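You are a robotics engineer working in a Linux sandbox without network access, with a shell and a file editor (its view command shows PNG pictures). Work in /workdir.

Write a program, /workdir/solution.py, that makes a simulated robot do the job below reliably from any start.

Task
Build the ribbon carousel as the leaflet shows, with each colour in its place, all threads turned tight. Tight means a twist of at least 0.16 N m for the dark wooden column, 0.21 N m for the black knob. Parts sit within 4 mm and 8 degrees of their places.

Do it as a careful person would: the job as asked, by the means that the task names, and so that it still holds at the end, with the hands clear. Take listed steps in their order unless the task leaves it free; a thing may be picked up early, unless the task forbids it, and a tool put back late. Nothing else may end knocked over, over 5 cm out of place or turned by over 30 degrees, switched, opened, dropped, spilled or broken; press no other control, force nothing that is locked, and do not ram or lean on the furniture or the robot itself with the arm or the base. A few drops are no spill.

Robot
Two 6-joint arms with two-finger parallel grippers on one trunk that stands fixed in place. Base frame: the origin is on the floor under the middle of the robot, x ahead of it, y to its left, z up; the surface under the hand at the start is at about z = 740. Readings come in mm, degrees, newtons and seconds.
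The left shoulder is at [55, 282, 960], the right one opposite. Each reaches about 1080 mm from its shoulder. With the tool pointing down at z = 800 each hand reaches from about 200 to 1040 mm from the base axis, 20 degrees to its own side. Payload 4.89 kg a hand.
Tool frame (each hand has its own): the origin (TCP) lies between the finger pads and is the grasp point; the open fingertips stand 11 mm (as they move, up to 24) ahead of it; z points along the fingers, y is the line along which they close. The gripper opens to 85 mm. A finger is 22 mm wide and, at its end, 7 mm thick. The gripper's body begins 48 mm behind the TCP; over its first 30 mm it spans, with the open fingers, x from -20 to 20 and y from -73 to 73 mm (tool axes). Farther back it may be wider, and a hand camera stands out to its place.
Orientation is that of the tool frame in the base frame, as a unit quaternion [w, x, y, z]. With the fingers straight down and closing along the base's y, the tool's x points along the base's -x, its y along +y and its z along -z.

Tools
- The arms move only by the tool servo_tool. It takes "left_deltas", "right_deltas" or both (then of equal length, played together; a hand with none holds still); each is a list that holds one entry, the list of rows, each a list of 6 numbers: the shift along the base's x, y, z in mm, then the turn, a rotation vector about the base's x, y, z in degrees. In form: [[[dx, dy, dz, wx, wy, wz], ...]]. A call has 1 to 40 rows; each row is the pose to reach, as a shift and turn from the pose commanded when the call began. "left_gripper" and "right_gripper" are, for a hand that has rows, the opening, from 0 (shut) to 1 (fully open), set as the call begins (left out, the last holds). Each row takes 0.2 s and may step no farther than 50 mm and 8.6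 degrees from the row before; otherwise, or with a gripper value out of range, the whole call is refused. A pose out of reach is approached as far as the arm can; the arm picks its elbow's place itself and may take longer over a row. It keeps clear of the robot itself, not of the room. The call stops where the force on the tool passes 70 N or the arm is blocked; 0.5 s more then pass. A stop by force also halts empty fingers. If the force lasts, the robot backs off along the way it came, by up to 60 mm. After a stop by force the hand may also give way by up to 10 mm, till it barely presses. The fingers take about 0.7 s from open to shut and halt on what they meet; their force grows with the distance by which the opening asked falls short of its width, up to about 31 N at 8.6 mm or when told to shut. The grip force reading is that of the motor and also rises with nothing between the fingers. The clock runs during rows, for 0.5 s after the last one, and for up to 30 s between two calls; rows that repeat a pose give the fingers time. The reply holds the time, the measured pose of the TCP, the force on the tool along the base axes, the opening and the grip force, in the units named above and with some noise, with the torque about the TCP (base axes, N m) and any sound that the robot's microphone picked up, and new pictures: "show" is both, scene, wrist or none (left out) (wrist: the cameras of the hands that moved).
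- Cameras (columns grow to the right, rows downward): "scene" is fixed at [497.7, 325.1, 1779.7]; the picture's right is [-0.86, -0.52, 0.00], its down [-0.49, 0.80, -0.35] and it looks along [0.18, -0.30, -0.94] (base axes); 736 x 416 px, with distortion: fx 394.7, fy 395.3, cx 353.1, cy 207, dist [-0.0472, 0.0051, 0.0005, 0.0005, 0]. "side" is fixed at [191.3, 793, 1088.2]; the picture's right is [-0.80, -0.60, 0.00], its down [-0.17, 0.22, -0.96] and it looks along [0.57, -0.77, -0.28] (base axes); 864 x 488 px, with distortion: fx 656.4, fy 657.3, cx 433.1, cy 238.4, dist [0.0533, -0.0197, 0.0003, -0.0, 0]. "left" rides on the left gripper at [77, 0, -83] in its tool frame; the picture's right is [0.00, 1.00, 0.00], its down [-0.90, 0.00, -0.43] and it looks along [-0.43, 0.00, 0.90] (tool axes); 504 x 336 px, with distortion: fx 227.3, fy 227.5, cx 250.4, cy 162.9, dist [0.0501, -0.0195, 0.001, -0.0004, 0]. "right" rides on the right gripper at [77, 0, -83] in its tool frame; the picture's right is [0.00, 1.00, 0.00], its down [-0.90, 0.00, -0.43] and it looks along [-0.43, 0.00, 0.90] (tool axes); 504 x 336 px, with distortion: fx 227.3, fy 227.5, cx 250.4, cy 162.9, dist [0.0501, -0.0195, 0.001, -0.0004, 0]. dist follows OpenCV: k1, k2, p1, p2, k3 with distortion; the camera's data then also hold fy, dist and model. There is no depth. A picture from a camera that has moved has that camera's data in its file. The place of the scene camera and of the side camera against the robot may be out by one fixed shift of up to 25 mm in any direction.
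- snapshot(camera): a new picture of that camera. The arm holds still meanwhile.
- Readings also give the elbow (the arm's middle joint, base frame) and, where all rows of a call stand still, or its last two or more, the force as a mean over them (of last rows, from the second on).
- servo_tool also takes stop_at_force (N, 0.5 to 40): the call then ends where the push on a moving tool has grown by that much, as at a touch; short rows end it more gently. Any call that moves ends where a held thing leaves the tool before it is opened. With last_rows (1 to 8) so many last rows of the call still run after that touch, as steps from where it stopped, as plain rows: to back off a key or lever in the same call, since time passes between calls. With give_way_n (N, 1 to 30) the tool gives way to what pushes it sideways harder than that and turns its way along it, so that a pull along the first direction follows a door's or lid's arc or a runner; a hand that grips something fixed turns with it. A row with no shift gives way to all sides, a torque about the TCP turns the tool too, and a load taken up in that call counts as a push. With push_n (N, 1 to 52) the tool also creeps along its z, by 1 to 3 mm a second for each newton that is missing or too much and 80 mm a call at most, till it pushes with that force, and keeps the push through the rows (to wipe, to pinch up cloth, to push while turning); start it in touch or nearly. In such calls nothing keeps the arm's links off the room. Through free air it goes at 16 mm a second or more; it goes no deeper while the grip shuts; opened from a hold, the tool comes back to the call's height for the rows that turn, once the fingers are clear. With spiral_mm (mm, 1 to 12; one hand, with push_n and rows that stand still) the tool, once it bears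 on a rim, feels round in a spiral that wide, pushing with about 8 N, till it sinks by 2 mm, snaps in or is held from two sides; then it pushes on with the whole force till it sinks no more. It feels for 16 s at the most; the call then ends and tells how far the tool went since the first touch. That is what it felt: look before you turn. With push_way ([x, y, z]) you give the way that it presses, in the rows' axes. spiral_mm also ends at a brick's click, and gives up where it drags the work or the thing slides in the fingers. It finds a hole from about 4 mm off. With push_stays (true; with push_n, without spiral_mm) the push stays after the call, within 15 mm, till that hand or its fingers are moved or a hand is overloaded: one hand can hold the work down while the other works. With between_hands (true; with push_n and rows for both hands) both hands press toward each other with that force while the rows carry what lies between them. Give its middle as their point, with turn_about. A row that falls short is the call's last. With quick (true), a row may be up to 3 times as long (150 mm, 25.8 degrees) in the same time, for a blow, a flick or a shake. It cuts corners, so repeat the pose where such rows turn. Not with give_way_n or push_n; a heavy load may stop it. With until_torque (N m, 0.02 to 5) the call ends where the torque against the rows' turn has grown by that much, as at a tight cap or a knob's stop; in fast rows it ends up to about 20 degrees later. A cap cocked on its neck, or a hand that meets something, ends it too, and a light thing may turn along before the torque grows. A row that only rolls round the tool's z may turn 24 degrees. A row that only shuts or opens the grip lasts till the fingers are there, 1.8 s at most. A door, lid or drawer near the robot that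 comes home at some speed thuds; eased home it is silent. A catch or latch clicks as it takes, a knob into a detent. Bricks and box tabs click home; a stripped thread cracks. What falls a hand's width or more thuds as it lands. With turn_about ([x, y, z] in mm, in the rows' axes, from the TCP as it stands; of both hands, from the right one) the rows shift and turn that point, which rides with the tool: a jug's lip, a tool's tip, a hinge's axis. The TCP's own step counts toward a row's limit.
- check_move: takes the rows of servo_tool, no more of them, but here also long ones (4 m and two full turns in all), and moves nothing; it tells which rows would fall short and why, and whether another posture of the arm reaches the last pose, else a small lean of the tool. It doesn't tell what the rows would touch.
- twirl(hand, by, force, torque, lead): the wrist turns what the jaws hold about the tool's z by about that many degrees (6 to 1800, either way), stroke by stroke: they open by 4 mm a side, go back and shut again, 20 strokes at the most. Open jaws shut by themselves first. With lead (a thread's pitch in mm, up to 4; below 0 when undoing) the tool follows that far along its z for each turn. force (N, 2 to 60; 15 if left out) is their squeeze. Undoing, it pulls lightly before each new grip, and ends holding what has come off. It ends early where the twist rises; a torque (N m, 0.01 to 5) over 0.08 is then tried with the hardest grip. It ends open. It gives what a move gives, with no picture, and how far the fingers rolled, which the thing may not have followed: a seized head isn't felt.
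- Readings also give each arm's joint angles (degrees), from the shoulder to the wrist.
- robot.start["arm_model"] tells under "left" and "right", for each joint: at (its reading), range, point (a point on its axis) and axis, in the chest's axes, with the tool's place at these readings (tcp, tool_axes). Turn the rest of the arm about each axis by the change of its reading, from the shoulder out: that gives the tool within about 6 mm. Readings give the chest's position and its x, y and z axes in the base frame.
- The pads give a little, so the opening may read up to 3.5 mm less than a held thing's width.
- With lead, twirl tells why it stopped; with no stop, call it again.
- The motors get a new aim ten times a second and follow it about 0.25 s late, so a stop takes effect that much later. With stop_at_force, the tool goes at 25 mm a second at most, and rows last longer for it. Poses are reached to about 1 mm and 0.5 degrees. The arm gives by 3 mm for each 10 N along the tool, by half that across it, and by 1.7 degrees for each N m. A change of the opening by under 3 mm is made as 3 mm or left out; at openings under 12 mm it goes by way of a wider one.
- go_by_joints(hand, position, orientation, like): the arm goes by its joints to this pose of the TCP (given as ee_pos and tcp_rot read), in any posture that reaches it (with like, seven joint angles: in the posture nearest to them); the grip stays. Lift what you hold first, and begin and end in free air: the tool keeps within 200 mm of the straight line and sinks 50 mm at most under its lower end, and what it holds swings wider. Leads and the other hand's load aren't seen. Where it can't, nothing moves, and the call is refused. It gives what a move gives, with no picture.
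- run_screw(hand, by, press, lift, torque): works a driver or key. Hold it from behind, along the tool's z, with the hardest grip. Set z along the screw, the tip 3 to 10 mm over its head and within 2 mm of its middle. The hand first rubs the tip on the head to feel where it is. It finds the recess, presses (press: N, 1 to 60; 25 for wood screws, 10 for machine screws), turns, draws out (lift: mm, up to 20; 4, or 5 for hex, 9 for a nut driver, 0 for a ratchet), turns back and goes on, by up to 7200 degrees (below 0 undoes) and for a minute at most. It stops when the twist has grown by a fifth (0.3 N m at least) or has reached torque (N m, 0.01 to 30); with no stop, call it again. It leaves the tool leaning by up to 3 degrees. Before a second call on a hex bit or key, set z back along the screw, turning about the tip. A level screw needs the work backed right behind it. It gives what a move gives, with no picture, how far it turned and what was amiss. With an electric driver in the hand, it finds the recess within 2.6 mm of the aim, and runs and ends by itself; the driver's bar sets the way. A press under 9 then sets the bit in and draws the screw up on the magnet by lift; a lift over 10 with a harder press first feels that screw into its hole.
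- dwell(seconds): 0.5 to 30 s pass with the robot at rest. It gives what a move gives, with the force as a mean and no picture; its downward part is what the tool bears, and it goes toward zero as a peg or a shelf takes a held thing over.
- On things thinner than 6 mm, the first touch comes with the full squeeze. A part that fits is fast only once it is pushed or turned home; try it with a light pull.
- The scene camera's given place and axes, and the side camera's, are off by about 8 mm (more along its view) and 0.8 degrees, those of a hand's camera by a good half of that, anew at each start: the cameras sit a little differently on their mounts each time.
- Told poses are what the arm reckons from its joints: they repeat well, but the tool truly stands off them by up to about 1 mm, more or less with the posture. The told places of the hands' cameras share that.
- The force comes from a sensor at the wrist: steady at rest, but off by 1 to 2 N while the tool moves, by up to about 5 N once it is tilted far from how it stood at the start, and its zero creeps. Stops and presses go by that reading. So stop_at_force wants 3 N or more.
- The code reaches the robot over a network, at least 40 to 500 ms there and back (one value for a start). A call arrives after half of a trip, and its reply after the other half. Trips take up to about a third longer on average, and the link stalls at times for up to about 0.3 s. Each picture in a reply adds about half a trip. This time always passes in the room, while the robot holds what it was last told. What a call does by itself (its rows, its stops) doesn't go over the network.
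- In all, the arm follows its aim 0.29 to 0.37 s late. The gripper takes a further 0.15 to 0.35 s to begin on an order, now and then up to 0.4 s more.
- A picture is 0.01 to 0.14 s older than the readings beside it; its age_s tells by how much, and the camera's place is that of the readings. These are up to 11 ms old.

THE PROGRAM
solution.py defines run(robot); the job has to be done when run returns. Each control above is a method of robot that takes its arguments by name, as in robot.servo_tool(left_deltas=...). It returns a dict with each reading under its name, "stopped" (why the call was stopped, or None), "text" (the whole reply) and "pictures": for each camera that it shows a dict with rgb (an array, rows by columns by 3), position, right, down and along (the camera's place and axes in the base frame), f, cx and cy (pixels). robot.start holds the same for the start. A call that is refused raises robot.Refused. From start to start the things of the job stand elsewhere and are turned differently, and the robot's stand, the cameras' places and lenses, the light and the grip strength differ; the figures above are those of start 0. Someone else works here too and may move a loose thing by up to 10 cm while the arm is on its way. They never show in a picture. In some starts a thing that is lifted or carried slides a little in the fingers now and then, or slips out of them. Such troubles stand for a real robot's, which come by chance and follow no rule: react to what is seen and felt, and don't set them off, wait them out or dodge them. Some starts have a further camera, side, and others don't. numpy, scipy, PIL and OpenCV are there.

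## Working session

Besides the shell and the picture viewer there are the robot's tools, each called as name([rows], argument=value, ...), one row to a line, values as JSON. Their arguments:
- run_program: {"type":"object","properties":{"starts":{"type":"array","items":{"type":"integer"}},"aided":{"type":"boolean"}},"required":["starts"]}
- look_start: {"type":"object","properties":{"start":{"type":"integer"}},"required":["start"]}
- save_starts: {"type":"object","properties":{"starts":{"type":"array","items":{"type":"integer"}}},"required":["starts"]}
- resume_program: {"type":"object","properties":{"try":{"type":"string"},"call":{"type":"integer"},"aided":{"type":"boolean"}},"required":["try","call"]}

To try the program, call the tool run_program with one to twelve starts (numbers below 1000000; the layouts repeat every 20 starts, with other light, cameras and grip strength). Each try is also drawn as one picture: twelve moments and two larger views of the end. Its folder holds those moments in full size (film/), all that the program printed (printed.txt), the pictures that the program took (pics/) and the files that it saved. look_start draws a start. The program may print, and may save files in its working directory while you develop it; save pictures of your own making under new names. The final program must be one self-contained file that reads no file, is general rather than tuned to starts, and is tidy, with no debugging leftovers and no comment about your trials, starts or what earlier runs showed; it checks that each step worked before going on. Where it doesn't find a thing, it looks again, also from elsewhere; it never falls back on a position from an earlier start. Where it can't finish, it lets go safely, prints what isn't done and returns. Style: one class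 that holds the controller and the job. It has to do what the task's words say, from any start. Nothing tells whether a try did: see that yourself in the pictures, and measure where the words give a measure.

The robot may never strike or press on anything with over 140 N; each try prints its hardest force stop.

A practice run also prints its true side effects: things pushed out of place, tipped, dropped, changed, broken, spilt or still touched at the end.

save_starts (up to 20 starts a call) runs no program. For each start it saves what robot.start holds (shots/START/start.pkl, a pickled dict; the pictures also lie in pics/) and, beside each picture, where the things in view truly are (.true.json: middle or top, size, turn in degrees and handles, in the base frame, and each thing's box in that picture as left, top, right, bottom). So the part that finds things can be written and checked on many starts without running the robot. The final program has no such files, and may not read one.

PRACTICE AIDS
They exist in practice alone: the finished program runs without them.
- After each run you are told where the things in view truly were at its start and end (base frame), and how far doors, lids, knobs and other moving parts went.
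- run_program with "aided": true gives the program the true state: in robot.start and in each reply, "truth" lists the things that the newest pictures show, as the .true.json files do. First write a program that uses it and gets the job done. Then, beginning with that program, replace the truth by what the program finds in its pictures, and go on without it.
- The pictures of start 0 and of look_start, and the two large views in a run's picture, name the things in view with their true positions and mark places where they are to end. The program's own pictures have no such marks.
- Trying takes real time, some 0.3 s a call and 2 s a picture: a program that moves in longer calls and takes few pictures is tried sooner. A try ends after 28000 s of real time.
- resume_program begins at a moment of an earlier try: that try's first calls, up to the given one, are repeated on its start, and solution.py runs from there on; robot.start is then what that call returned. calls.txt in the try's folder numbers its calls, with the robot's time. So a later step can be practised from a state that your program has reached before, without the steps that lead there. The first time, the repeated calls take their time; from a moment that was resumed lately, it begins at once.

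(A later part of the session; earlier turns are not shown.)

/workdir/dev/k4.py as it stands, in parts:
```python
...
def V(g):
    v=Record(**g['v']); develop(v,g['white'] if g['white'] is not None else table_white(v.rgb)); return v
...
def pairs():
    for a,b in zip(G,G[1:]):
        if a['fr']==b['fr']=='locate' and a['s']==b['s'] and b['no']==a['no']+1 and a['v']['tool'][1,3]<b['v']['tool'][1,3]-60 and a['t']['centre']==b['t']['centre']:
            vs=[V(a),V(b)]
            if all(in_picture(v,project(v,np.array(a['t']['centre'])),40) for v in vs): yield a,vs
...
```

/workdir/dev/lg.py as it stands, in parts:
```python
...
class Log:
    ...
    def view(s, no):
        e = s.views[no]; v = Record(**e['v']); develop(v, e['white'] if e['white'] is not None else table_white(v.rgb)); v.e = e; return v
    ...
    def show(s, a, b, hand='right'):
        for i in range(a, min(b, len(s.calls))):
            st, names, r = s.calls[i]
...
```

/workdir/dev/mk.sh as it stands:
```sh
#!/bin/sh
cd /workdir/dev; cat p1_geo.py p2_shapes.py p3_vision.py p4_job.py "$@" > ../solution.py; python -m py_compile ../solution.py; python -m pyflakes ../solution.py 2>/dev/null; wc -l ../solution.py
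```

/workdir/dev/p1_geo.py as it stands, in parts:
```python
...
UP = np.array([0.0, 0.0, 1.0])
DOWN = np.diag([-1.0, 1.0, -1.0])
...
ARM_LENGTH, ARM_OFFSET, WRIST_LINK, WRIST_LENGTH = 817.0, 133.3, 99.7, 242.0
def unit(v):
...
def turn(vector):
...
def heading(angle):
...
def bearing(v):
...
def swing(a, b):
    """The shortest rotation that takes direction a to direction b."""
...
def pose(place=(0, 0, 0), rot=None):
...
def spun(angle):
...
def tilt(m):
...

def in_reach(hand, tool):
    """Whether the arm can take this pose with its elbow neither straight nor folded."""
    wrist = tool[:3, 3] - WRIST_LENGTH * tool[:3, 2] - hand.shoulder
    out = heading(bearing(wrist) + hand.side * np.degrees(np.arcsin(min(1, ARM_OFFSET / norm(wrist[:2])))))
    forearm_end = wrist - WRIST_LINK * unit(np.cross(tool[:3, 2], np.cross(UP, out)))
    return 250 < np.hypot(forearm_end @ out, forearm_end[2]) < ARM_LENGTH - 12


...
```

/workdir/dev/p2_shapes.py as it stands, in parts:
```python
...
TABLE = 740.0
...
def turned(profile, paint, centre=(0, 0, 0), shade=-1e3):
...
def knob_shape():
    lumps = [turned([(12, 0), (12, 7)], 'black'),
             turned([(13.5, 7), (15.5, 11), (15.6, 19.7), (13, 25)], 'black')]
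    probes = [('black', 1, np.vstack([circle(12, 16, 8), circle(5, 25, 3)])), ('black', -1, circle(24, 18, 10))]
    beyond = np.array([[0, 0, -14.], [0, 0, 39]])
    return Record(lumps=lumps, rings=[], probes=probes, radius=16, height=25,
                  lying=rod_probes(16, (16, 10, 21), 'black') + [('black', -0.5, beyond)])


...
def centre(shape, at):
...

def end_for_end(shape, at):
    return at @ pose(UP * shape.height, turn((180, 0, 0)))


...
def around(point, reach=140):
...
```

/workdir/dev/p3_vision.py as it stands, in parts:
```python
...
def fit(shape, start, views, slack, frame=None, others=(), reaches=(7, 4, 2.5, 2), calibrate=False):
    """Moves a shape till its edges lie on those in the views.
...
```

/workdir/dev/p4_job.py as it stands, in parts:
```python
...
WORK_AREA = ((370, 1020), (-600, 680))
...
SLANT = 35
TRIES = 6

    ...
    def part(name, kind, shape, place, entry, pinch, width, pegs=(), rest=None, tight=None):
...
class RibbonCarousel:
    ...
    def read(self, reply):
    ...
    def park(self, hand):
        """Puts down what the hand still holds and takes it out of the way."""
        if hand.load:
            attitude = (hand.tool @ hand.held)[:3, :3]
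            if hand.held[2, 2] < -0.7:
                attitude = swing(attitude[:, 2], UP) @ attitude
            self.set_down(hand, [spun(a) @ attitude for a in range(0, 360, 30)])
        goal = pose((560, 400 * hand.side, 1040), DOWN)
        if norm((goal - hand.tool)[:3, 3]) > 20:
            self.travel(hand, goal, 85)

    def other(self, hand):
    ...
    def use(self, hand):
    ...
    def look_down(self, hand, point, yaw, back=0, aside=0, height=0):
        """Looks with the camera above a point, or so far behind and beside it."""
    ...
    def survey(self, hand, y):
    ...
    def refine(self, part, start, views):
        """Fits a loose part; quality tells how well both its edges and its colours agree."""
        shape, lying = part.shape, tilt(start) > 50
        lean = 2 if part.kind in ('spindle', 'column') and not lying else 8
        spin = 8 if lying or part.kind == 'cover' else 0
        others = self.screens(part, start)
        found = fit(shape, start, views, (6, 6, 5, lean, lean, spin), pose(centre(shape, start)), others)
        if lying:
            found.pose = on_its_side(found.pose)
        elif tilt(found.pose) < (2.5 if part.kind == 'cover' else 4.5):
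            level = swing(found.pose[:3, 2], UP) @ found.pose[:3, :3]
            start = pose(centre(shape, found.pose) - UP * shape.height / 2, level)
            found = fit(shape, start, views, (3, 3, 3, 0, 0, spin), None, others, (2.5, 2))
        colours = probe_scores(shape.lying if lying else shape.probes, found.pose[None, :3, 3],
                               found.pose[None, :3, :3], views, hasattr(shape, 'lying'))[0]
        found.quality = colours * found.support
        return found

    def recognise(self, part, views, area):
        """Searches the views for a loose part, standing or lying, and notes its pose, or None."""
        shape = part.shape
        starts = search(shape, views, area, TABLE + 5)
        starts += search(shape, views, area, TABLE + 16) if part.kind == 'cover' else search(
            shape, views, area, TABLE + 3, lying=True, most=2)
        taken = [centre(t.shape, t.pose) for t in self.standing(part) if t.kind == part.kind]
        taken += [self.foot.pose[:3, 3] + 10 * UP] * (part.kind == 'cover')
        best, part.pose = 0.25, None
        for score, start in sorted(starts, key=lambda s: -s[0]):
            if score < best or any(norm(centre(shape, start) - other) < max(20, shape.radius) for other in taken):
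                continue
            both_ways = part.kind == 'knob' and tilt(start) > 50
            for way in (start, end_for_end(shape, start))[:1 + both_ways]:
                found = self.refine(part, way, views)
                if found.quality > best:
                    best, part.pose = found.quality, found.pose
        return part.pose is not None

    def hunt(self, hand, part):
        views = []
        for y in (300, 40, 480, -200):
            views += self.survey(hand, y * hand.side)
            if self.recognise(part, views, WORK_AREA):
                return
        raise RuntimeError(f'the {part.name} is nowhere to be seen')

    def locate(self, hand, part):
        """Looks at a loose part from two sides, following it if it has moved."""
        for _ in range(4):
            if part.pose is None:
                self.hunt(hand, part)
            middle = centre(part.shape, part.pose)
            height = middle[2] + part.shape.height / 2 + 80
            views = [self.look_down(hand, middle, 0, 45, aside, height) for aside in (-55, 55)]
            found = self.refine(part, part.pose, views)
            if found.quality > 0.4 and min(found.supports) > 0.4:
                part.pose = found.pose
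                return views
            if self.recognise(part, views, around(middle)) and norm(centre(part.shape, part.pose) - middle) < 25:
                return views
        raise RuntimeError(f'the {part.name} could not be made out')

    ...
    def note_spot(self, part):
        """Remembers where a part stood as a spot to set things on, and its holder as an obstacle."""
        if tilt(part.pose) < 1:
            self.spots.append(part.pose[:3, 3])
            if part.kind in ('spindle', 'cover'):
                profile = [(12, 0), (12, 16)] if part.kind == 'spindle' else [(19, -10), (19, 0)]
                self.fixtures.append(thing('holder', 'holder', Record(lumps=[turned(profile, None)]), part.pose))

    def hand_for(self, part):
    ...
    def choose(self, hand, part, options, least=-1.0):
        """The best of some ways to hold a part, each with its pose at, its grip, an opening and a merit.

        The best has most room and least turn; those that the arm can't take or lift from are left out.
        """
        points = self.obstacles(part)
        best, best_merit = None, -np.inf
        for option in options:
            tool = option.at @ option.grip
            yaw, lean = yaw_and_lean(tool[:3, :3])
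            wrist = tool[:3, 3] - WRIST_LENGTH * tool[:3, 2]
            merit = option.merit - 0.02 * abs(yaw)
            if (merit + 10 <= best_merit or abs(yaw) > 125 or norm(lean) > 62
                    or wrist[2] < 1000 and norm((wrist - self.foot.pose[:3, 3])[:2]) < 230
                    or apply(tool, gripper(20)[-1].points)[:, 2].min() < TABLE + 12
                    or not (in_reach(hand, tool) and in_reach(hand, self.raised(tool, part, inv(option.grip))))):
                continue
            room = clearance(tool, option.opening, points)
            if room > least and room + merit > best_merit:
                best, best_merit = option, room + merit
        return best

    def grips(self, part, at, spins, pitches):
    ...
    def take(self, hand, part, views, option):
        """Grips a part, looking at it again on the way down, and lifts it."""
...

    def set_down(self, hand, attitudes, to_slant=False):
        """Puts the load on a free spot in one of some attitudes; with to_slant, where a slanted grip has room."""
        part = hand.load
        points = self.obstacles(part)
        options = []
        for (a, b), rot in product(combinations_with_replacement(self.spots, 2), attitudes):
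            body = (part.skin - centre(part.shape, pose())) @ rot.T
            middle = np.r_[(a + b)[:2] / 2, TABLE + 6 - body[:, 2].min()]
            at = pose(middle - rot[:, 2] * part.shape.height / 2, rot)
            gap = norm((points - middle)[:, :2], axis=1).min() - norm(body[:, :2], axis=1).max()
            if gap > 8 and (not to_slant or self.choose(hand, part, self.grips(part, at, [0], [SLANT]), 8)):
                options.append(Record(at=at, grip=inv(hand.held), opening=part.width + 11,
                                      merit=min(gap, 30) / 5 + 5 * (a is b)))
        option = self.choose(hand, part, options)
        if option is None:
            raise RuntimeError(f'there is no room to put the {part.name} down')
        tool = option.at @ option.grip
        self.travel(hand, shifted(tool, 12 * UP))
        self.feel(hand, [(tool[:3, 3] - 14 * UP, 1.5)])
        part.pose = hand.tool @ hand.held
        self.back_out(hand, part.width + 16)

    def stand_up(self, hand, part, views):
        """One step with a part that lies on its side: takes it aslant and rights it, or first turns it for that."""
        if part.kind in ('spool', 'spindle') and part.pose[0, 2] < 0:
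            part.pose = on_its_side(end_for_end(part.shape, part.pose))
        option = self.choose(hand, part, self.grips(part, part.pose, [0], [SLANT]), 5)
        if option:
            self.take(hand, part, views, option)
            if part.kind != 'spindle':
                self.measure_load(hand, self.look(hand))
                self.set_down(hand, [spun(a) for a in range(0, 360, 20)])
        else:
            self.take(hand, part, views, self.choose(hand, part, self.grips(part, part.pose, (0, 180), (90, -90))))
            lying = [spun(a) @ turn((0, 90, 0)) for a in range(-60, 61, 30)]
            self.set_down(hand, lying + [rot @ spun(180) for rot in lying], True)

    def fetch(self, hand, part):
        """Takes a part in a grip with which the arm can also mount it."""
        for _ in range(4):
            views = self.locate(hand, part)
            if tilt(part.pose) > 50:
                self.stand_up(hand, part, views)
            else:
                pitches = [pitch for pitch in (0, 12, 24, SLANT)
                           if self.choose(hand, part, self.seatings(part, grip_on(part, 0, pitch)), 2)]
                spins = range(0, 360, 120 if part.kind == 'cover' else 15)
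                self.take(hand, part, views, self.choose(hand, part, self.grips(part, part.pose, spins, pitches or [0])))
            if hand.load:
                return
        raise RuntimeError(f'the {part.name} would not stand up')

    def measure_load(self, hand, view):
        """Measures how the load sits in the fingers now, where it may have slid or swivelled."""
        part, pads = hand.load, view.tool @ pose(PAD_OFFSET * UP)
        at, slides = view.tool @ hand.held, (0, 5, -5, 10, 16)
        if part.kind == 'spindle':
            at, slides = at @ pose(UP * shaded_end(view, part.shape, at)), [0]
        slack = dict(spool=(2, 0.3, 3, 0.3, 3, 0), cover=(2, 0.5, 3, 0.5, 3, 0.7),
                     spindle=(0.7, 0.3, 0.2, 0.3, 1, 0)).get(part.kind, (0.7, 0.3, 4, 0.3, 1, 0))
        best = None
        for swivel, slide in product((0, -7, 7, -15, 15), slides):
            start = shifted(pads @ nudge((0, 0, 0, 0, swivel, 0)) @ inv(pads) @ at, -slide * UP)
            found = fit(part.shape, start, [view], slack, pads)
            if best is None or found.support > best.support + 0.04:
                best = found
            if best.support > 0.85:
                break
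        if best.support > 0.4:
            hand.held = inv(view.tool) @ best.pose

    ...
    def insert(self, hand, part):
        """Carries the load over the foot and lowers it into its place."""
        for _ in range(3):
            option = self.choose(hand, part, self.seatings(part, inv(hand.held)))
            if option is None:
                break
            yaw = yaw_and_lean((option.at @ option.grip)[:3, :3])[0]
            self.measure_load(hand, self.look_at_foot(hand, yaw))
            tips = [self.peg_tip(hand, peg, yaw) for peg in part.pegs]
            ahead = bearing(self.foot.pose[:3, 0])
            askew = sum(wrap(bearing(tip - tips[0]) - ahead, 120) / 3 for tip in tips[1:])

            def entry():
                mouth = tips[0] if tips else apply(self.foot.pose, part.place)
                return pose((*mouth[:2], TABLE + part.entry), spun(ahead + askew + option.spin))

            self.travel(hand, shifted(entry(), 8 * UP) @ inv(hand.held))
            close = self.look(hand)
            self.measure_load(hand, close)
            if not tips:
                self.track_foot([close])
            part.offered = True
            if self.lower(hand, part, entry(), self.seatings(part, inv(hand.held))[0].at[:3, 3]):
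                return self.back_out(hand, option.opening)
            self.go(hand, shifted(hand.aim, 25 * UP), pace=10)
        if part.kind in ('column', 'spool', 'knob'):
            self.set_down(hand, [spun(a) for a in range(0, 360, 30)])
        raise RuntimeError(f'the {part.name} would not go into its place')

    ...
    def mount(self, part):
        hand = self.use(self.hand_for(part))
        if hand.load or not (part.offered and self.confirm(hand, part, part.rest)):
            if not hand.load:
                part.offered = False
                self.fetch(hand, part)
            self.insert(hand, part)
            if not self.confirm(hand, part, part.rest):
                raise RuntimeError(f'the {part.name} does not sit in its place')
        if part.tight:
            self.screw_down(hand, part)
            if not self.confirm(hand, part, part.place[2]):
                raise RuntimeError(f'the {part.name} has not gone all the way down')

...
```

View /workdir/view/scenes0.png

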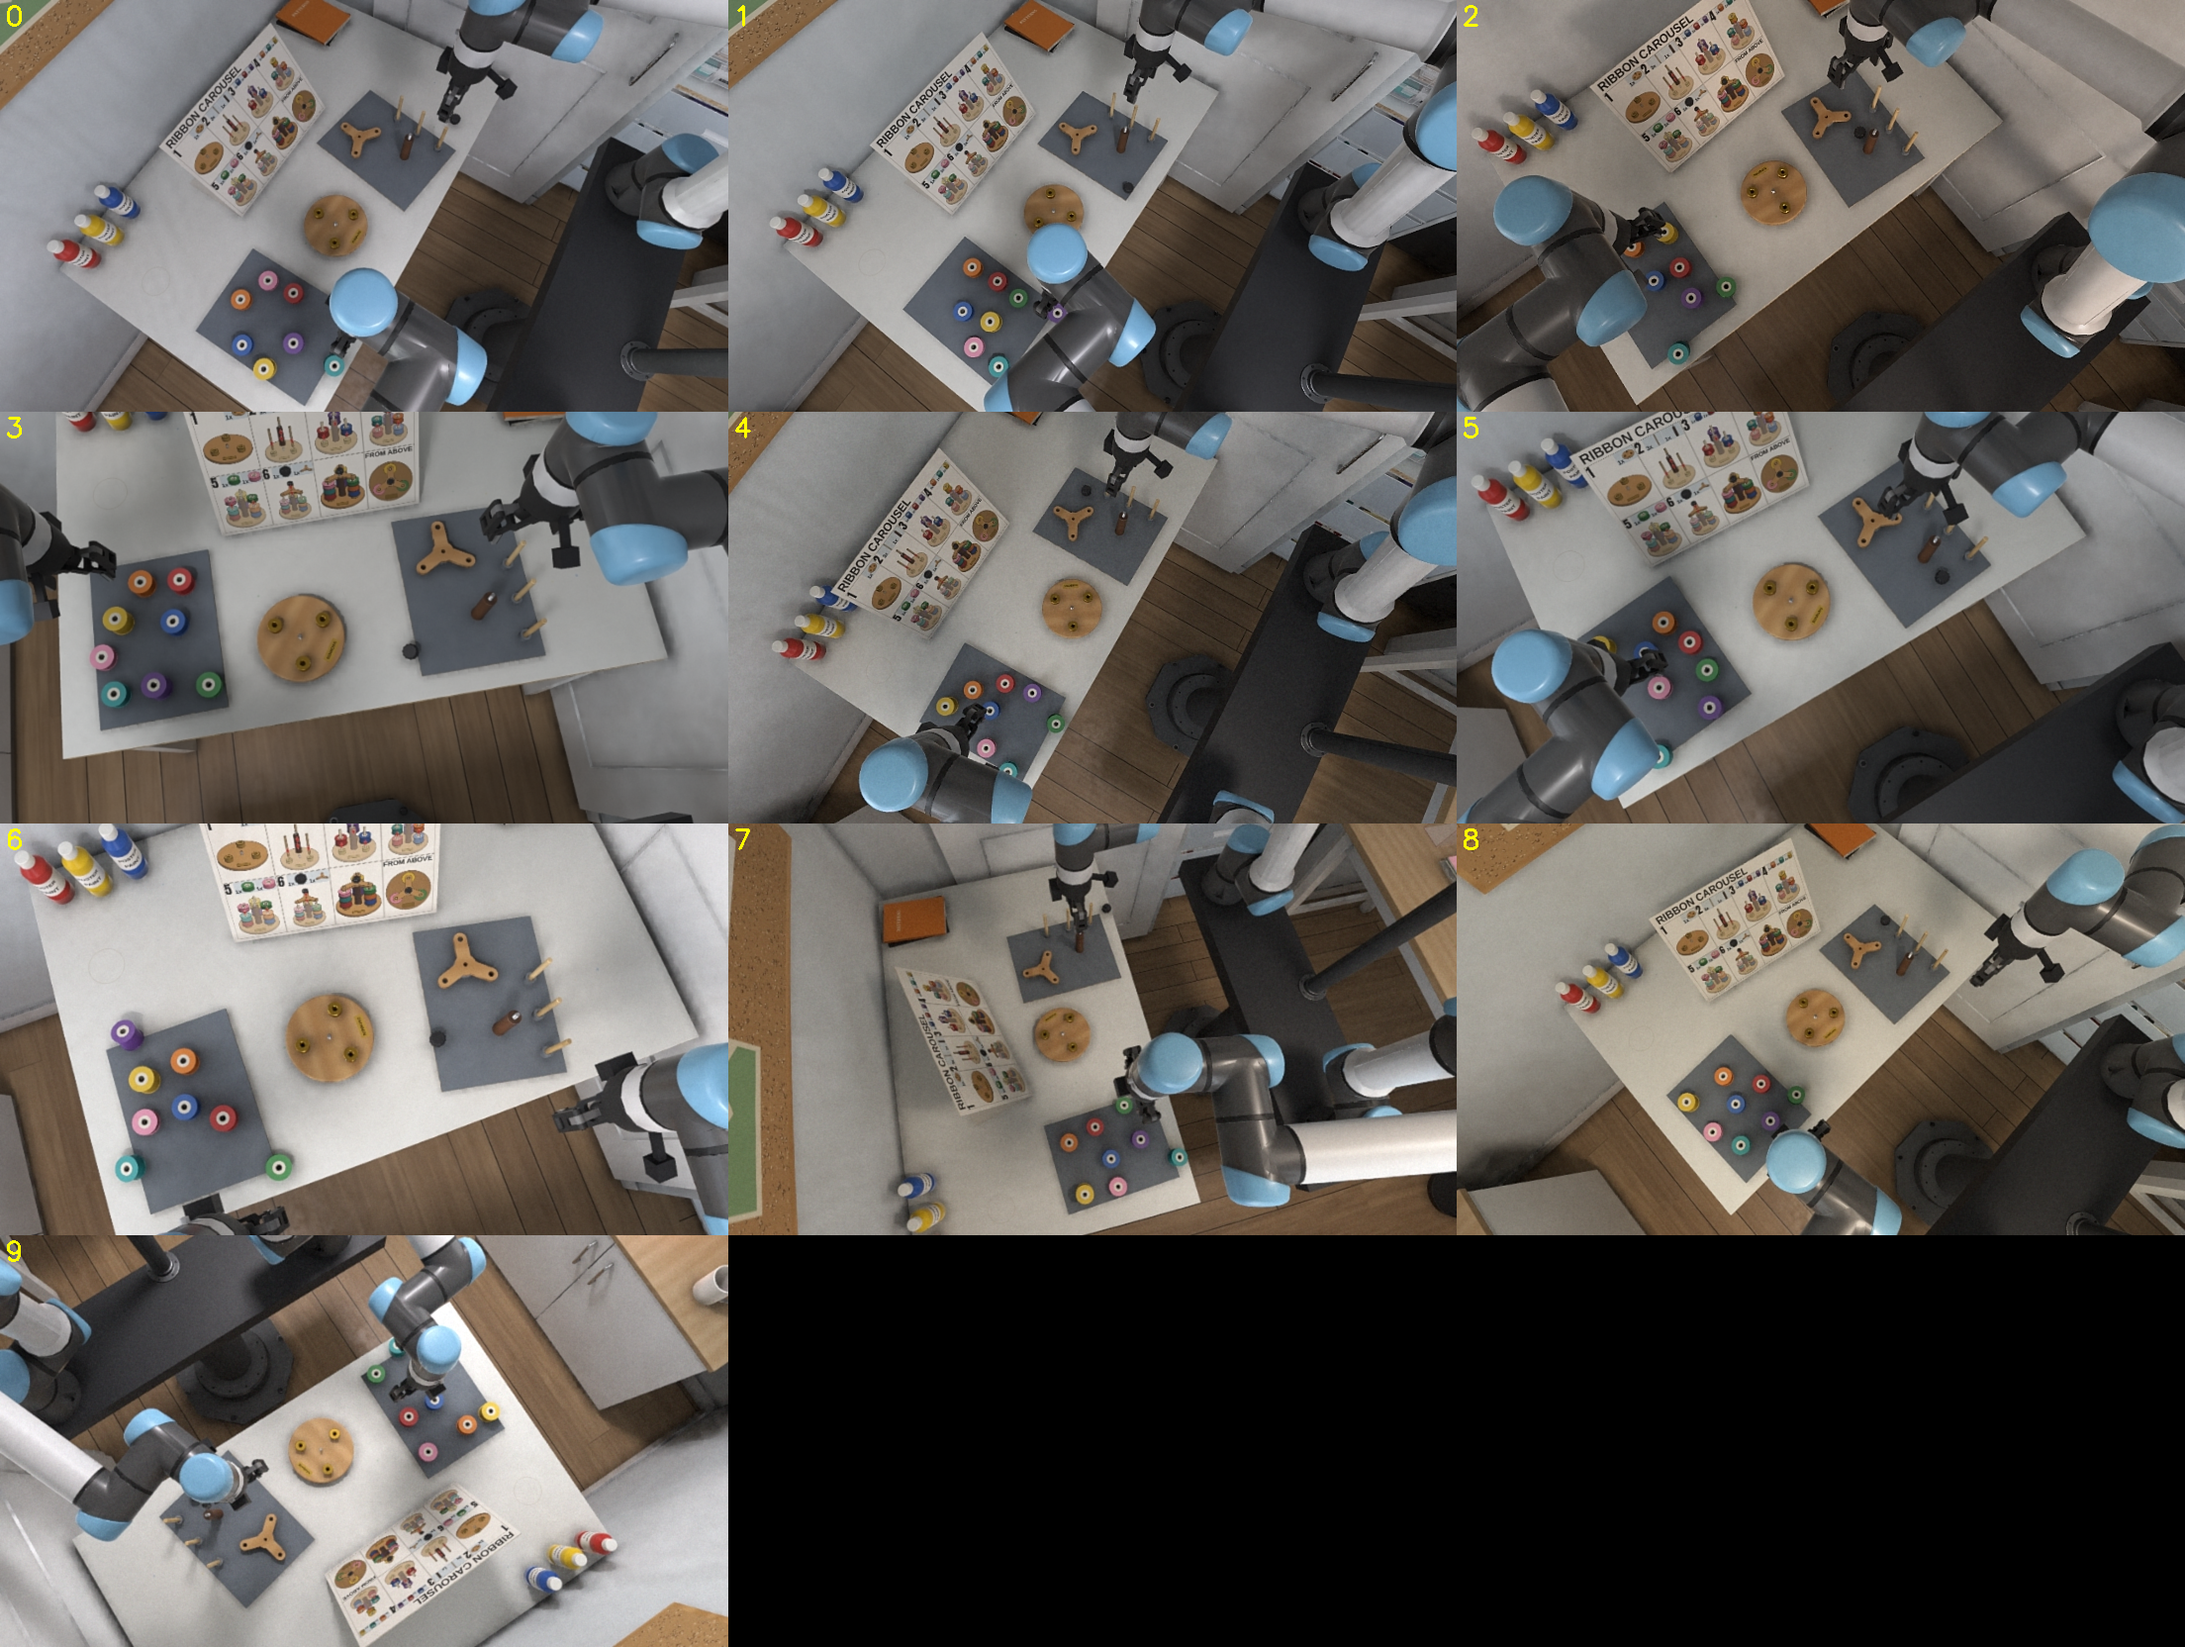

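```bash
cd /workdir/dev && python - <<'E'
from lg import *
L=Log('014_start79')
last=None
for i in range(538,675):
    r=L.calls[i][2]
    t=[t for t in r.get('truth',[]) if t['name']=='black knob']
    if t and (t[0]['centre'],t[0]['tilt'],t[0]['yaw'])!=last:
        last=(t[0]['centre'],t[0]['tilt'],t[0]['yaw']); print(i,L.calls[i][1][1:4],last,r['right_ee_pos'])
L.show(543,562); L.show(603,607)
E
```

```text
538 ['stay', 'look', 'look_from'] ([653.0, 48.0, 984.0], 27, 116.0) [652.4, 48.7, 1000.2]
539 ['go', 'travel', 'look_from'] ([704.0, 47.0, 929.0], 27, 116.0) [703.4, 47.9, 944.1]
541 ['go', 'travel', 'insert'] ([625.0, 49.0, 916.0], 20, 118.0) [626.7, 49.2, 931.2]
542 ['go', 'travel', 'insert'] ([626.0, 49.0, 906.0], 20, 118.0) [627.1, 49.5, 922.0]
544 ['go', 'reach', 'lower'] ([626.0, 49.0, 903.0], 19, 117.0) [627.4, 49.4, 918.8]
545 ['feel', 'down_to', 'lower'] ([626.0, 49.0, 899.0], 19, 117.0) [627.3, 49.3, 914.8]
546 ['lower', 'insert', 'mount'] ([623.0, 50.0, 891.0], 18, 118.0) [625.1, 49.7, 906.4]
548 ['stay', 'back_out', 'insert'] ([627.0, 50.0, 886.0], 0, 121.0) [625.1, 49.7, 906.5]
558 ['stay', 'close_on', 'screw_down'] ([627.0, 49.0, 886.0], 0, 121.0) [626.7, 49.6, 911.4]
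559 ['roll', 'screw_down', 'mount'] ([627.0, 49.0, 886.0], 0, -140.0) [626.6, 49.7, 911.4]
563 ['roll', 'screw_down', 'mount'] ([627.0, 49.0, 886.0], 0, -40.0) [626.5, 49.5, 910.0]
564 ['stay', 'screw_down', 'mount'] ([626.0, 49.0, 886.0], 0, -40.0) [626.5, 49.5, 908.8]
566 ['stay', 'close_on', 'screw_down'] ([627.0, 49.0, 886.0], 0, -40.0) [627.0, 49.1, 909.1]
567 ['roll', 'screw_down', 'mount'] ([627.0, 49.0, 886.0], 0, 62.0) [626.8, 49.5, 908.8]
571 ['roll', 'screw_down', 'mount'] ([627.0, 50.0, 886.0], 0, 162.0) [626.9, 49.8, 908.0]
575 ['roll', 'screw_down', 'mount'] ([626.0, 49.0, 886.0], 0, -99.0) [626.4, 49.4, 907.6]
576 ['stay', 'screw_down', 'mount'] ([626.0, 49.0, 886.0], 0, -98.0) [626.7, 49.6, 906.4]
578 ['stay', 'close_on', 'screw_down'] ([627.0, 49.0, 886.0], 0, -98.0) [627.1, 49.4, 906.0]
579 ['roll', 'screw_down', 'mount'] ([627.0, 49.0, 886.0], 0, 2.0) [627.2, 49.7, 906.0]
582 ['stay', 'close_on', 'screw_down'] ([627.0, 50.0, 886.0], 0, 3.0) [626.9, 49.8, 905.0]
583 ['roll', 'screw_down', 'mount'] ([627.0, 50.0, 886.0], 0, 102.0) [626.9, 49.9, 905.0]
586 ['stay', 'close_on', 'screw_down'] ([627.0, 49.0, 886.0], 0, 102.0) [626.9, 49.9, 904.8]
587 ['roll', 'screw_down', 'mount'] ([627.0, 49.0, 886.0], 0, -158.0) [626.9, 49.4, 904.8]
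591 ['roll', 'screw_down', 'mount'] ([627.0, 50.0, 886.0], 0, -58.0) [626.9, 49.6, 903.7]
594 ['stay', 'close_on', 'screw_down'] ([627.0, 49.0, 886.0], 0, -58.0) [627.0, 49.2, 903.8]
595 ['roll', 'screw_down', 'mount'] ([627.0, 49.0, 886.0], 0, 42.0) [626.8, 49.5, 903.8]
599 ['roll', 'screw_down', 'mount'] ([627.0, 50.0, 886.0], 0, 142.0) [627.1, 49.9, 903.8]
600 ['stay', 'screw_down', 'mount'] ([627.0, 49.0, 886.0], 0, 142.0) [626.5, 49.5, 902.8]
603 ['roll', 'screw_down', 'mount'] ([626.0, 49.0, 886.0], 0, -118.0) [626.7, 49.7, 903.5]
604 ['stay', 'screw_down', 'mount'] ([626.0, 49.0, 891.0], 0, -114.0) [626.8, 50.4, 905.3]
617 ['roll', 'screw_down', 'mount'] ([626.0, 49.0, 890.0], 0, -15.0) [626.0, 49.7, 910.5]
621 ['roll', 'screw_down', 'mount'] ([626.0, 49.0, 889.0], 0, 85.0) [626.3, 49.9, 908.9]
625 ['roll', 'screw_down', 'mount'] ([626.0, 49.0, 888.0], 0, -175.0) [626.5, 50.0, 907.9]
628 ['stay', 'close_on', 'screw_down'] ([626.0, 50.0, 888.0], 0, -175.0) [626.6, 49.4, 908.8]
629 ['roll', 'screw_down', 'mount'] ([626.0, 49.0, 887.0], 0, -74.0) [626.4, 50.1, 907.9]
632 ['stay', 'close_on', 'screw_down'] ([626.0, 50.0, 887.0], 0, -74.0) [626.4, 49.8, 906.9]
633 ['roll', 'screw_down', 'mount'] ([626.0, 49.0, 886.0], 0, 26.0) [626.5, 49.4, 906.0]
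637 ['roll', 'screw_down', 'mount'] ([626.0, 49.0, 886.0], 0, -115.0) [626.0, 49.6, 905.8]
638 ['stay', 'steady_twist', 'screw_down'] ([626.0, 49.0, 886.0], 0, -114.0) [625.9, 49.6, 905.8]
641 ['roll', 'screw_down', 'mount'] ([626.0, 49.0, 886.0], 0, -120.0) [625.9, 49.6, 905.8]
645 ['roll', 'screw_down', 'mount'] ([626.0, 49.0, 886.0], 0, -126.0) [625.9, 49.6, 905.8]
649 ['roll', 'screw_down', 'mount'] ([626.0, 49.0, 886.0], 0, -130.0) [625.9, 49.7, 905.8]
653 ['roll', 'screw_down', 'mount'] ([626.0, 49.0, 886.0], 0, -133.0) [625.9, 49.7, 905.8]
657 ['roll', 'screw_down', 'mount'] ([626.0, 49.0, 886.0], 0, -134.0) [625.9, 49.7, 905.8]
658 ['stay', 'steady_twist', 'screw_down'] ([626.0, 49.0, 886.0], 0, -135.0) [625.9, 49.7, 905.8]
661 ['roll', 'screw_down', 'mount'] ([626.0, 49.0, 886.0], 0, -136.0) [626.0, 49.7, 905.8]
665 ['roll', 'screw_down', 'mount'] ([626.0, 49.0, 886.0], 0, -137.0) [625.9, 49.8, 905.8]Traceback (most recent call last):
  File "<stdin>", line 5, in <module>
IndexError: list index out of range
```

```bash
cd /workdir/dev && python - <<'E'
import re
s=open('p2_shapes.py').read()
s=s.replace("""turned([(12, 0), (12, 7)], 'black'),
             turned([(13.5, 7), (15.5, 11), (15.6, 19.7), (13, 25)], 'black')]""","""turned([(10.5, 0), (10.5, 7)], 'black'),
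             turned([(13.4, 7), (15.4, 9), (15.4, 21), (12.8, 25)], 'black')]""")
open('p2_shapes.py','w').write(s)
E
cat > k6.py <<'E'
from k4 import *
sh=SH['knob']
def sharp(r):
    c=np.concatenate([m[3] for m in r.marks]); m=np.concatenate(r.misses)
    return (np.minimum(c/.35,1)*np.exp(-(m/1.0)**2/2)).sum()/(len(c)+5)
for a,vs in pairs():
    c=np.array(a['t']['centre'],float)+[1.5,-1,1]
    def best(rots,slack):
        return max((fit(sh,pose(c-12.5*r[:,2],r),vs,slack,pose(c)) for r in rots),key=lambda f:f.support)
    up=best([np.eye(3)],(6,6,5,8,8,0)); dn=best([turn((180,0,0))],(6,6,5,8,8,0)); ly=best([spun(x)@turn((0,90,0)) for x in range(0,360,30)],(6,6,5,8,8,8))
    print(a['s'],a['no'],'true tilt %2d'%a['t']['tilt'],' '.join('%s %.2f/%.2f z%.0f t%3.0f |'%(n,f.support,sharp(f),centre(sh,f.pose)[2],tilt(f.pose)) for n,f in (('up',up),('down',dn),('lying',ly))),'z',a['t']['centre'][2])
E
python k6.py
```

```text
60 132 true tilt  0 up 0.94/0.83 z751 t  2 | down 0.94/0.83 z756 t178 | lying 0.74/0.67 z754 t 82 | z 752.0
63 125 true tilt 19 up 0.83/0.75 z753 t  7 | down 0.82/0.74 z757 t174 | lying 0.66/0.57 z756 t 93 | z 755.0
66 126 true tilt  0 up 0.81/0.74 z758 t  2 | down 0.81/0.73 z762 t178 | lying 0.67/0.61 z761 t 91 | z 758.0
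67 125 true tilt 90 up 0.64/0.57 z755 t  4 | down 0.66/0.59 z759 t176 | lying 0.89/0.85 z757 t 91 | z 756.0
67 129 true tilt 90 up 0.60/0.58 z762 t  2 | down 0.63/0.59 z766 t176 | lying 0.75/0.71 z764 t 93 | z 762.0
68 143 true tilt  0 up 0.81/0.73 z756 t  7 | down 0.81/0.74 z761 t173 | lying 0.62/0.55 z760 t 90 | z 758.0
69 129 true tilt  0 up 0.84/0.74 z757 t  5 | down 0.84/0.74 z761 t175 | lying 0.64/0.61 z760 t 84 | z 758.0
70 130 true tilt  0 up 0.78/0.72 z757 t  1 | down 0.77/0.71 z762 t179 | lying 0.61/0.56 z759 t 96 | z 758.0
70 157 true tilt 90 up 0.66/0.61 z754 t  6 | down 0.64/0.62 z757 t176 | lying 0.78/0.75 z756 t 88 | z 756.0
70 161 true tilt 90 up 0.71/0.66 z753 t  6 | down 0.74/0.67 z758 t175 | lying 0.83/0.80 z757 t 88 | z 756.0
70 163 true tilt 90 up 0.63/0.62 z753 t  6 | down 0.63/0.61 z757 t177 | lying 0.81/0.77 z756 t 89 | z 756.0
70 167 true tilt 90 up 0.64/0.63 z759 t  4 | down 0.67/0.62 z763 t175 | lying 0.81/0.77 z762 t 88 | z 761.0
70 172 true tilt  0 up 0.90/0.84 z758 t  1 | down 0.89/0.83 z762 t179 | lying 0.75/0.67 z760 t 94 | z 758.0
70 174 true tilt  0 up 0.86/0.79 z757 t  0 | down 0.84/0.78 z762 t180 | lying 0.68/0.63 z761 t 91 | z 758.0
71 134 true tilt 90 up 0.66/0.59 z754 t  3 | down 0.58/0.58 z758 t177 | lying 0.85/0.79 z756 t 90 | z 755.0
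71 138 true tilt 90 up 0.64/0.60 z758 t  3 | down 0.65/0.61 z762 t176 | lying 0.79/0.73 z762 t 89 | z 761.0
73 129 true tilt  0 up 0.85/0.78 z758 t  3 | down 0.85/0.77 z763 t177 | lying 0.69/0.62 z759 t 82 | z 758.0
73 148 true tilt 90 up 0.67/0.59 z755 t  3 | down 0.61/0.56 z758 t179 | lying 0.81/0.76 z757 t 90 | z 755.0
73 152 true tilt 90 up 0.63/0.58 z755 t  3 | down 0.61/0.58 z759 t177 | lying 0.80/0.75 z757 t 90 | z 755.0
73 176 true tilt 90 up 0.65/0.60 z760 t  1 | down 0.60/0.58 z764 t179 | lying 0.83/0.78 z764 t 89 | z 762.0
73 179 true tilt 90 up 0.69/0.63 z759 t  0 | down 0.67/0.66 z761 t179 | lying 0.84/0.80 z762 t 90 | z 762.0
73 181 true tilt 90 up 0.61/0.58 z760 t  1 | down 0.59/0.59 z764 t179 | lying 0.79/0.75 z762 t 90 | z 762.0
75 125 true tilt  0 up 0.75/0.70 z758 t  2 | down 0.77/0.71 z762 t177 | lying 0.62/0.56 z761 t 82 | z 758.0
76 125 true tilt  0 up 0.73/0.66 z758 t  0 | down 0.74/0.67 z762 t178 | lying 0.63/0.59 z761 t 89 | z 758.0
79 125 true tilt 90 up 0.63/0.57 z753 t  2 | down 0.63/0.58 z757 t179 | lying 0.91/0.82 z756 t 97 | z 755.0
79 127 true tilt 90 up 0.64/0.60 z754 t  1 | down 0.67/0.60 z758 t179 | lying 0.93/0.86 z757 t 98 | z 755.0
79 146 true tilt 32 up 0.76/0.71 z890 t  7 | down 0.77/0.71 z895 t174 | lying 0.62/0.59 z892 t 88 | z 892.0
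```

```bash
cd /workdir/dev && cat > k7.py <<'E'
from k4 import *
sh=SH['knob']; D={(g['s'],g['no']):g for g in G}
for a,vs in pairs():
    if a['t']['tilt']>50: continue
    g=D.get((a['s'],a['no']+2))
    if not g or g['fr']!='take': continue
    c=np.array(a['t']['centre'],float)+[1.5,-1,1]; st=pose(c-12.5*UP); out=[]
    for views,lean in ((vs,8),(vs,8),(vs+[V(g)],8),(vs+[V(g)],8),(vs+[V(g)],15)):
        f=fit(sh,st,views,(6,6,5,lean,lean,0),pose(centre(sh,st))); st=f.pose; out.append('%4.1f@%4.0f %.2f'%(tilt(st),bearing(st[:3,2]),f.support))
    print(a['s'],a['no'],'true %2d'%a['t']['tilt'],' | '.join(out),centre(sh,st)-a['t']['centre'])
E
python k7.py
```

```text
60 132 true  0  1.9@ 145 0.94 |  2.5@ 143 0.94 |  2.4@ 135 0.92 |  2.4@ 131 0.93 |  2.1@ 138 0.93 [-0.15 -0.59 -0.55]
63 125 true 19  7.0@ 128 0.83 | 10.3@ 129 0.82 | 14.5@ 125 0.81 | 14.7@ 120 0.81 | 15.3@ 121 0.82 [ 0.82 -0.01 -0.94]
66 126 true  0  2.3@ 169 0.81 |  2.8@ 170 0.82 |  2.5@ 176 0.81 |  2.9@-180 0.81 |  2.6@ 177 0.81 [-0.07  0.31  0.22]
68 143 true  0  6.7@ 128 0.81 | 10.2@ 124 0.81 | 11.1@ 123 0.80 | 11.2@ 123 0.81 | 11.4@ 123 0.80 [-0.41 -1.22 -1.34]
69 129 true  0  4.9@ 134 0.84 |  7.5@ 129 0.84 |  7.5@ 126 0.77 |  7.3@ 123 0.77 |  7.6@ 125 0.76 [ 0.35 -0.07 -1.44]
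70 130 true  0  0.9@ 165 0.78 |  1.4@ 155 0.77 |  3.2@ 131 0.74 |  3.9@ 129 0.75 |  5.3@ 134 0.76 [ 0.13 -0.97 -0.88]
70 174 true  0  0.4@  17 0.86 |  0.4@  20 0.86 |  0.9@ -13 0.78 |  0.8@  -5 0.78 |  1.2@   6 0.79 [-0.12 -0.04 -0.35]
73 129 true  0  3.1@-126 0.85 |  5.1@-127 0.83 |  4.5@-137 0.85 |  4.0@-140 0.85 |  4.0@-142 0.85 [-0.16  0.19 -0.94]
75 125 true  0  2.0@ 152 0.75 |  3.4@ 135 0.77 |  4.8@ 132 0.78 |  5.3@ 133 0.76 |  5.3@ 132 0.77 [ 0.47  0.24 -1.27]
76 125 true  0  0.4@  81 0.73 |  0.5@ 100 0.74 |  1.4@  65 0.70 |  1.9@  82 0.70 |  2.5@  92 0.68 [-0.23 -0.14 -0.94]
79 146 true 32  6.7@ 126 0.76 | 10.8@ 123 0.77 | 13.2@ 129 0.83 | 14.5@ 133 0.80 | 15.2@ 131 0.82 [-0.67  0.16 -1.91]
```

```bash
cd /workdir/dev
python - <<'E'
def edit(f, *pairs):
    s=open(f).read()
    for a,b in pairs:
        assert s.count(a)==1,(f,s.count(a),a)
        s=s.replace(a,b)
    open(f,'w').write(s)
edit('p1_geo.py',
('''def in_reach(hand, tool):
    """Whether the arm can take this pose with its elbow neither straight nor folded."""
    wrist = tool[:3, 3] - WRIST_LENGTH * tool[:3, 2] - hand.shoulder
    out = heading(bearing(wrist) + hand.side * np.degrees(np.arcsin(min(1, ARM_OFFSET / norm(wrist[:2])))))
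    forearm_end = wrist - WRIST_LINK * unit(np.cross(tool[:3, 2], np.cross(UP, out)))
    return 250 < np.hypot(forearm_end @ out, forearm_end[2]) < ARM_LENGTH - 12
''','''def forearm_end(hand, tool):
    """Where the forearm ends, counted from the shoulder, when the tool has this pose."""
    wrist = tool[:3, 3] - WRIST_LENGTH * tool[:3, 2] - hand.shoulder
    out = heading(bearing(wrist) + hand.side * np.degrees(np.arcsin(min(1, ARM_OFFSET / norm(wrist[:2])))))
    end = wrist - WRIST_LINK * unit(np.cross(tool[:3, 2], np.cross(UP, out)))
    return (end @ out) * out + end[2] * UP


def in_reach(hand, tool):
    """Whether the arm can take this pose with its elbow neither straight nor folded."""
    return 250 < norm(forearm_end(hand, tool)) < ARM_LENGTH - 12


def swings_out(hand, tool):
    """Whether the tool's lean takes the forearm out to the side, where furniture may stand."""
    leant, upright = (hand.side * forearm_end(hand, m)[1] for m in (tool, pose(tool[:3, 3], DOWN)))
    return leant > max(90, upright + 15)
'''))
edit('p2_shapes.py',
('''def end_for_end(shape, at):''','''def centred(shape, middle, rot):
    return pose(middle - rot[:, 2] * shape.height / 2, rot)


def upright_ways(step):
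    return [spun(a) for a in range(0, 360, step)]


def lying_ways(bearings):
    return [spun(a) @ turn((0, 90, 0)) for a in bearings]


def end_for_end(shape, at):'''))
edit('p4_job.py',
("TRIES = 6","TRIES = 8"),
('''        lean = 2 if part.kind in ('spindle', 'column') and not lying else 8
''','''        lean = 2 if part.kind == 'knob' or part.kind in ('spindle', 'column') and not lying else 8
'''),
('''            start = pose(centre(shape, found.pose) - UP * shape.height / 2, level)
''','''            start = centred(shape, centre(shape, found.pose), level)
'''),
('''    def recognise(self, part, views, area):''','''    def make_out(self, part, start, views):
        """Like refine, but the knob, which looks much the same however it lies, is tried in every attitude."""
        if part.kind != 'knob':
            return self.refine(part, start, views)
        starts = [centred(part.shape, centre(part.shape, start), rot)
                  for rot in [np.eye(3), *lying_ways(range(0, 360, 30))]]
        return max((self.refine(part, way, views) for way in starts), key=lambda found: found.support)

    def recognise(self, part, views, area):'''),
('''            both_ways = part.kind == 'knob' and tilt(start) > 50
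            for way in (start, end_for_end(shape, start))[:1 + both_ways]:
                found = self.refine(part, way, views)
                if found.quality > best:
                    best, part.pose = found.quality, found.pose
''','''            found = self.make_out(part, start, views)
            if found.quality > best:
                best, part.pose = found.quality, found.pose
'''),
('''    def hunt(self, hand, part):
        views = []
        for y in (300, 40, 480, -200):
            views += self.survey(hand, y * hand.side)
            if self.recognise(part, views, WORK_AREA):
                return
''','''    def hunt(self, part):
        first = self.hand_for(part)
        for hand, y in product((first, self.other(first)), (330, 40)):
            if self.recognise(part, self.survey(self.use(hand), y * hand.side), WORK_AREA):
                return
'''),
('''    def locate(self, hand, part):
        """Looks at a loose part from two sides, following it if it has moved."""
        for _ in range(4):
            if part.pose is None:
                self.hunt(hand, part)
            middle = centre(part.shape, part.pose)
            height = middle[2] + part.shape.height / 2 + 80
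            views = [self.look_down(hand, middle, 0, 45, aside, height) for aside in (-55, 55)]
            found = self.refine(part, part.pose, views)
            if found.quality > 0.4 and min(found.supports) > 0.4:
                part.pose = found.pose
                return views
            if self.recognise(part, views, around(middle)) and norm(centre(part.shape, part.pose) - middle) < 25:
                return views
''','''    def locate(self, part):
        """Looks at a loose part from two sides, following it if it has moved. Gives the hand and its views."""
        for _ in range(4):
            if part.pose is None:
                self.hunt(part)
            hand = self.use(self.hand_for(part))
            middle = centre(part.shape, part.pose)
            height = middle[2] + part.shape.height / 2 + 80
            inward = -hand.side * np.clip(abs(middle[1]) - 345, 0, 55)
            views = [self.look_down(hand, middle, 0, 45, inward + aside, height) for aside in (-55, 55)]
            found = self.make_out(part, part.pose, views)
            if found.quality > 0.4 and min(found.supports) > 0.4:
                part.pose = found.pose
                return hand, views
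            if self.recognise(part, views, around(middle)) and norm(centre(part.shape, part.pose) - middle) < 25:
                return hand, views
'''),
('''        if tilt(part.pose) < 1:
            self.spots''','''        if tilt(part.pose) < 1 and part.kind != 'knob':
            self.spots'''),
('''            if (merit + 10 <= best_merit or abs(yaw) > 125 or norm(lean) > 62
''','''            if (merit + 10 <= best_merit or abs(yaw) > 125 or norm(lean) > 62 or swings_out(hand, tool)
'''),
('''        options = []
        for (a, b), rot in product(combinations_with_replacement(self.spots, 2), attitudes):
            body = (part.skin - centre(part.shape, pose())) @ rot.T
            middle = np.r_[(a + b)[:2] / 2, TABLE + 6 - body[:, 2].min()]
            at = pose(middle - rot[:, 2] * part.shape.height / 2, rot)
''','''        options = []
        for (spot, merit), rot in product(self.spots_for(hand), attitudes):
            body = (part.skin - centre(part.shape, pose())) @ rot.T
            middle = np.r_[spot[:2], TABLE + 6 - body[:, 2].min()]
            at = centred(part.shape, middle, rot)
'''),
('''                options.append(Record(at=at, grip=inv(hand.held), opening=part.width + 11,
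                                      merit=min(gap, 30) / 5 + 5 * (a is b)))
''','''                options.append(Record(at=at, grip=inv(hand.held), opening=part.width + 11,
                                      merit=merit + min(gap, 30) / 5))
'''),
('''    def set_down(self, hand, attitudes, to_slant=False):''','''    def spots_for(self, hand):
        """Spots on a hand's side with their merits: level ones among the parts, else any beside the foot."""
        own = [spot for spot in self.spots if (spot - self.foot.pose[:3, 3])[1] * hand.side > 0]
        spots = [((a + b) / 2, 2 * (a is b)) for a, b in combinations_with_replacement(own, 2)]
        return spots + [(self.foot.pose[:3, 3] + (x, y * hand.side, 0), -20) for x in (-60, 0, 60) for y in (170, 250)]

    def set_down(self, hand, attitudes, to_slant=False):'''),
("self.set_down(hand, [spun(a) for a in range(0, 360, 20)])","self.set_down(hand, upright_ways(20))"),
("self.set_down(hand, [spun(a) for a in range(0, 360, 30)])","self.set_down(hand, upright_ways(20))"),
("self.set_down(hand, [spun(a) @ attitude for a in range(0, 360, 30)])","self.set_down(hand, [rot @ attitude for rot in upright_ways(20)])"),
("            lying = [spun(a) @ turn((0, 90, 0)) for a in range(-60, 61, 30)]\n","            lying = lying_ways(range(-60, 61, 20))\n"),
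('''    def fetch(self, hand, part):
        """Takes a part in a grip with which the arm can also mount it."""
        for _ in range(4):
            views = self.locate(hand, part)
''','''    def fetch(self, part):
        """Takes a part in a grip with which the arm can also mount it, and tells with which hand.

        A tilt of the knob doesn't show well, so it is first put down on a level spot.
        """
        level = part.kind != 'knob'
        for _ in range(5):
            hand, views = self.locate(part)
'''),
('''                self.take(hand, part, views, self.choose(hand, part, self.grips(part, part.pose, spins, pitches or [0])))
            if hand.load:
                return
''','''                grips = self.grips(part, part.pose, spins, pitches or [0])
                self.take(hand, part, views, self.choose(hand, part, grips))
                if not level:
                    self.set_down(hand, upright_ways(20))
            if hand.load:
                return hand
            level = True
'''),
('''        at, slides = view.tool @ hand.held, (0, 5, -5, 10, 16)
''','''        at, slides = view.tool @ hand.held, (0, 5, -5, 10, 16)
        swivels = [0] if part.kind == 'knob' else (0, -7, 7, -15, 15)
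'''),
('''        slack = dict(spool=(2, 0.3, 3, 0.3, 3, 0), cover=(2, 0.5, 3, 0.5, 3, 0.7),
                     spindle=(0.7, 0.3, 0.2, 0.3, 1, 0)).get(part.kind, (0.7, 0.3, 4, 0.3, 1, 0))
''','''        slack = dict(spool=(2, 0.3, 3, 0.3, 3, 0), cover=(2, 0.5, 3, 0.5, 3, 0.7), spindle=(0.7, 0.3, 0.2, 0.3, 1, 0),
                     column=(0.7, 0.3, 4, 0.3, 1, 0), knob=(0.3, 0.3, 3, 0, 0, 0))[part.kind]
        plumb = pose(pads[:3, 3], swing(pads[:3, 2], -UP) @ pads[:3, :3])
'''),
("product((0, -7, 7, -15, 15), slides)","product(swivels, slides)"),
("found = fit(part.shape, start, [view], slack, pads)","found = fit(part.shape, start, [view], slack, plumb)"),
("                self.fetch(hand, part)\n","                hand = self.fetch(part)\n"),
)
E
cat t9.py t10.py; ./mk.sh p9_dev.py
```

```text
import sys, json, glob, pickle, time; sys.path.insert(0, '/workdir')
from solution import *
def world(s):
    T = []
    for f in glob.glob(f'/workdir/shots/{s}/pics/*.true.json'):
        d = json.load(open(f))
        for t in (d if isinstance(d, list) else d['things']):
            if not any(u['name'] == t['name'] and u['centre'] == t['centre'] for u in T): T.append(t)
    c = RibbonCarousel(Record(start=pickle.load(open(f'/workdir/shots/{s}/start.pkl', 'rb'))))
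    f = next(t for t in T if 'foot' in t['name']); c.foot.pose = pose((*f['centre'][:2], 740), spun(f['yaw'] + 90))
    sp = [t for t in T if 'spindle' in t['name']]
    for p in c.parts:
        t = sp.pop() if p.kind == 'spindle' and sp else next((t for t in T if (p.name.split()[0] + ' ribbon' if p.kind == 'spool' else p.kind) in t['name']), None)
        if t is None: print('missing', p.name); continue
        m = np.array(t['centre'])
        p.pose = pose(m - UP * p.shape.height / 2)
        if p.kind == 'cover': p.pose = pose(m - 13.5 * heading(t['yaw'] + 90) - 4.5 * UP, spun(t['yaw'] + 90))
        c.note_spot(p)
    leaflet = np.array([(170 + 0.6 * z, y, z) for y in range(-240, 241, 15) for z in range(0, 280, 15)])
    c.fixtures.append(Record(kind='leaflet', skin=leaflet, pose=pose(c.foot.pose[:3, 3])))
    return c
if __name__ == '__main__':
  for s in range(20):
    c = world(s); out = []; t0 = time.time()
    for p in c.parts:
        h = c.hand_for(p)
        pitches = [q for q in (0, 12, 24, SLANT) if c.choose(h, p, c.seatings(p, grip_on(p, 0, q)), 2)]
        o = c.choose(h, p, c.grips(p, p.pose, range(0, 360, 120 if p.kind == 'cover' else 15), pitches or [0]))
        i = c.choose(h, p, c.seatings(p, o.grip))
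        r1 = clearance(o.at @ o.grip, o.opening, c.obstacles(p)); r2 = clearance(i.at @ i.grip, i.opening, c.obstacles(p))
        pitch = round(180 - tilt(o.grip))
        if pitch or not pitches or min(r1, r2) < 4: out.append(f"{p.name[:7]} p{pitch}{'' if pitches else '!'} r{r1:.0f}/{r2:.0f} y{yaw_and_lean((i.at @ i.grip)[:3, :3])[0]:.0f}")
        p.mounted = pose(p.place); c.set_foot(c.foot.pose)
    print(s, '%.1fs' % (time.time() - t0), '; '.join(out))
import sys; sys.path.insert(0, '/workdir')
from lg import *
import solution as S
c = S.RibbonCarousel(Record(start=pickle.load(open('/workdir/shots/0/start.pkl', 'rb'))))
for run in sys.argv[1:]:
    L = Log(run); seen = set()
    for no, e in enumerate(L.views):
        if e['load'] and e['v']['fr'] in ('look_at_foot', 'insert') and (e['load'], e['v']['fr']) not in seen and e['load'] != 'cover':
            seen.add((e['load'], e['v']['fr'])); v = L.view(no); h = c.left; h.load = next(p for p in c.parts if p.name == e['load']); out = []
            for sl in (0, 4, 7, 12, -4):
                h.held = shifted(e['held'], [0, 0, -sl]); n = len(S.FITS); c.measure_load(h, v)
                out.append('%5.1f(%.2f)' % ((h.held - e['held'])[2, 3], max(f[4] for f in S.FITS[n:])))
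            print(run[-2:], e['load'][:12].ljust(12), e['v']['fr'][:6], *out)
1318 ../solution.py
```

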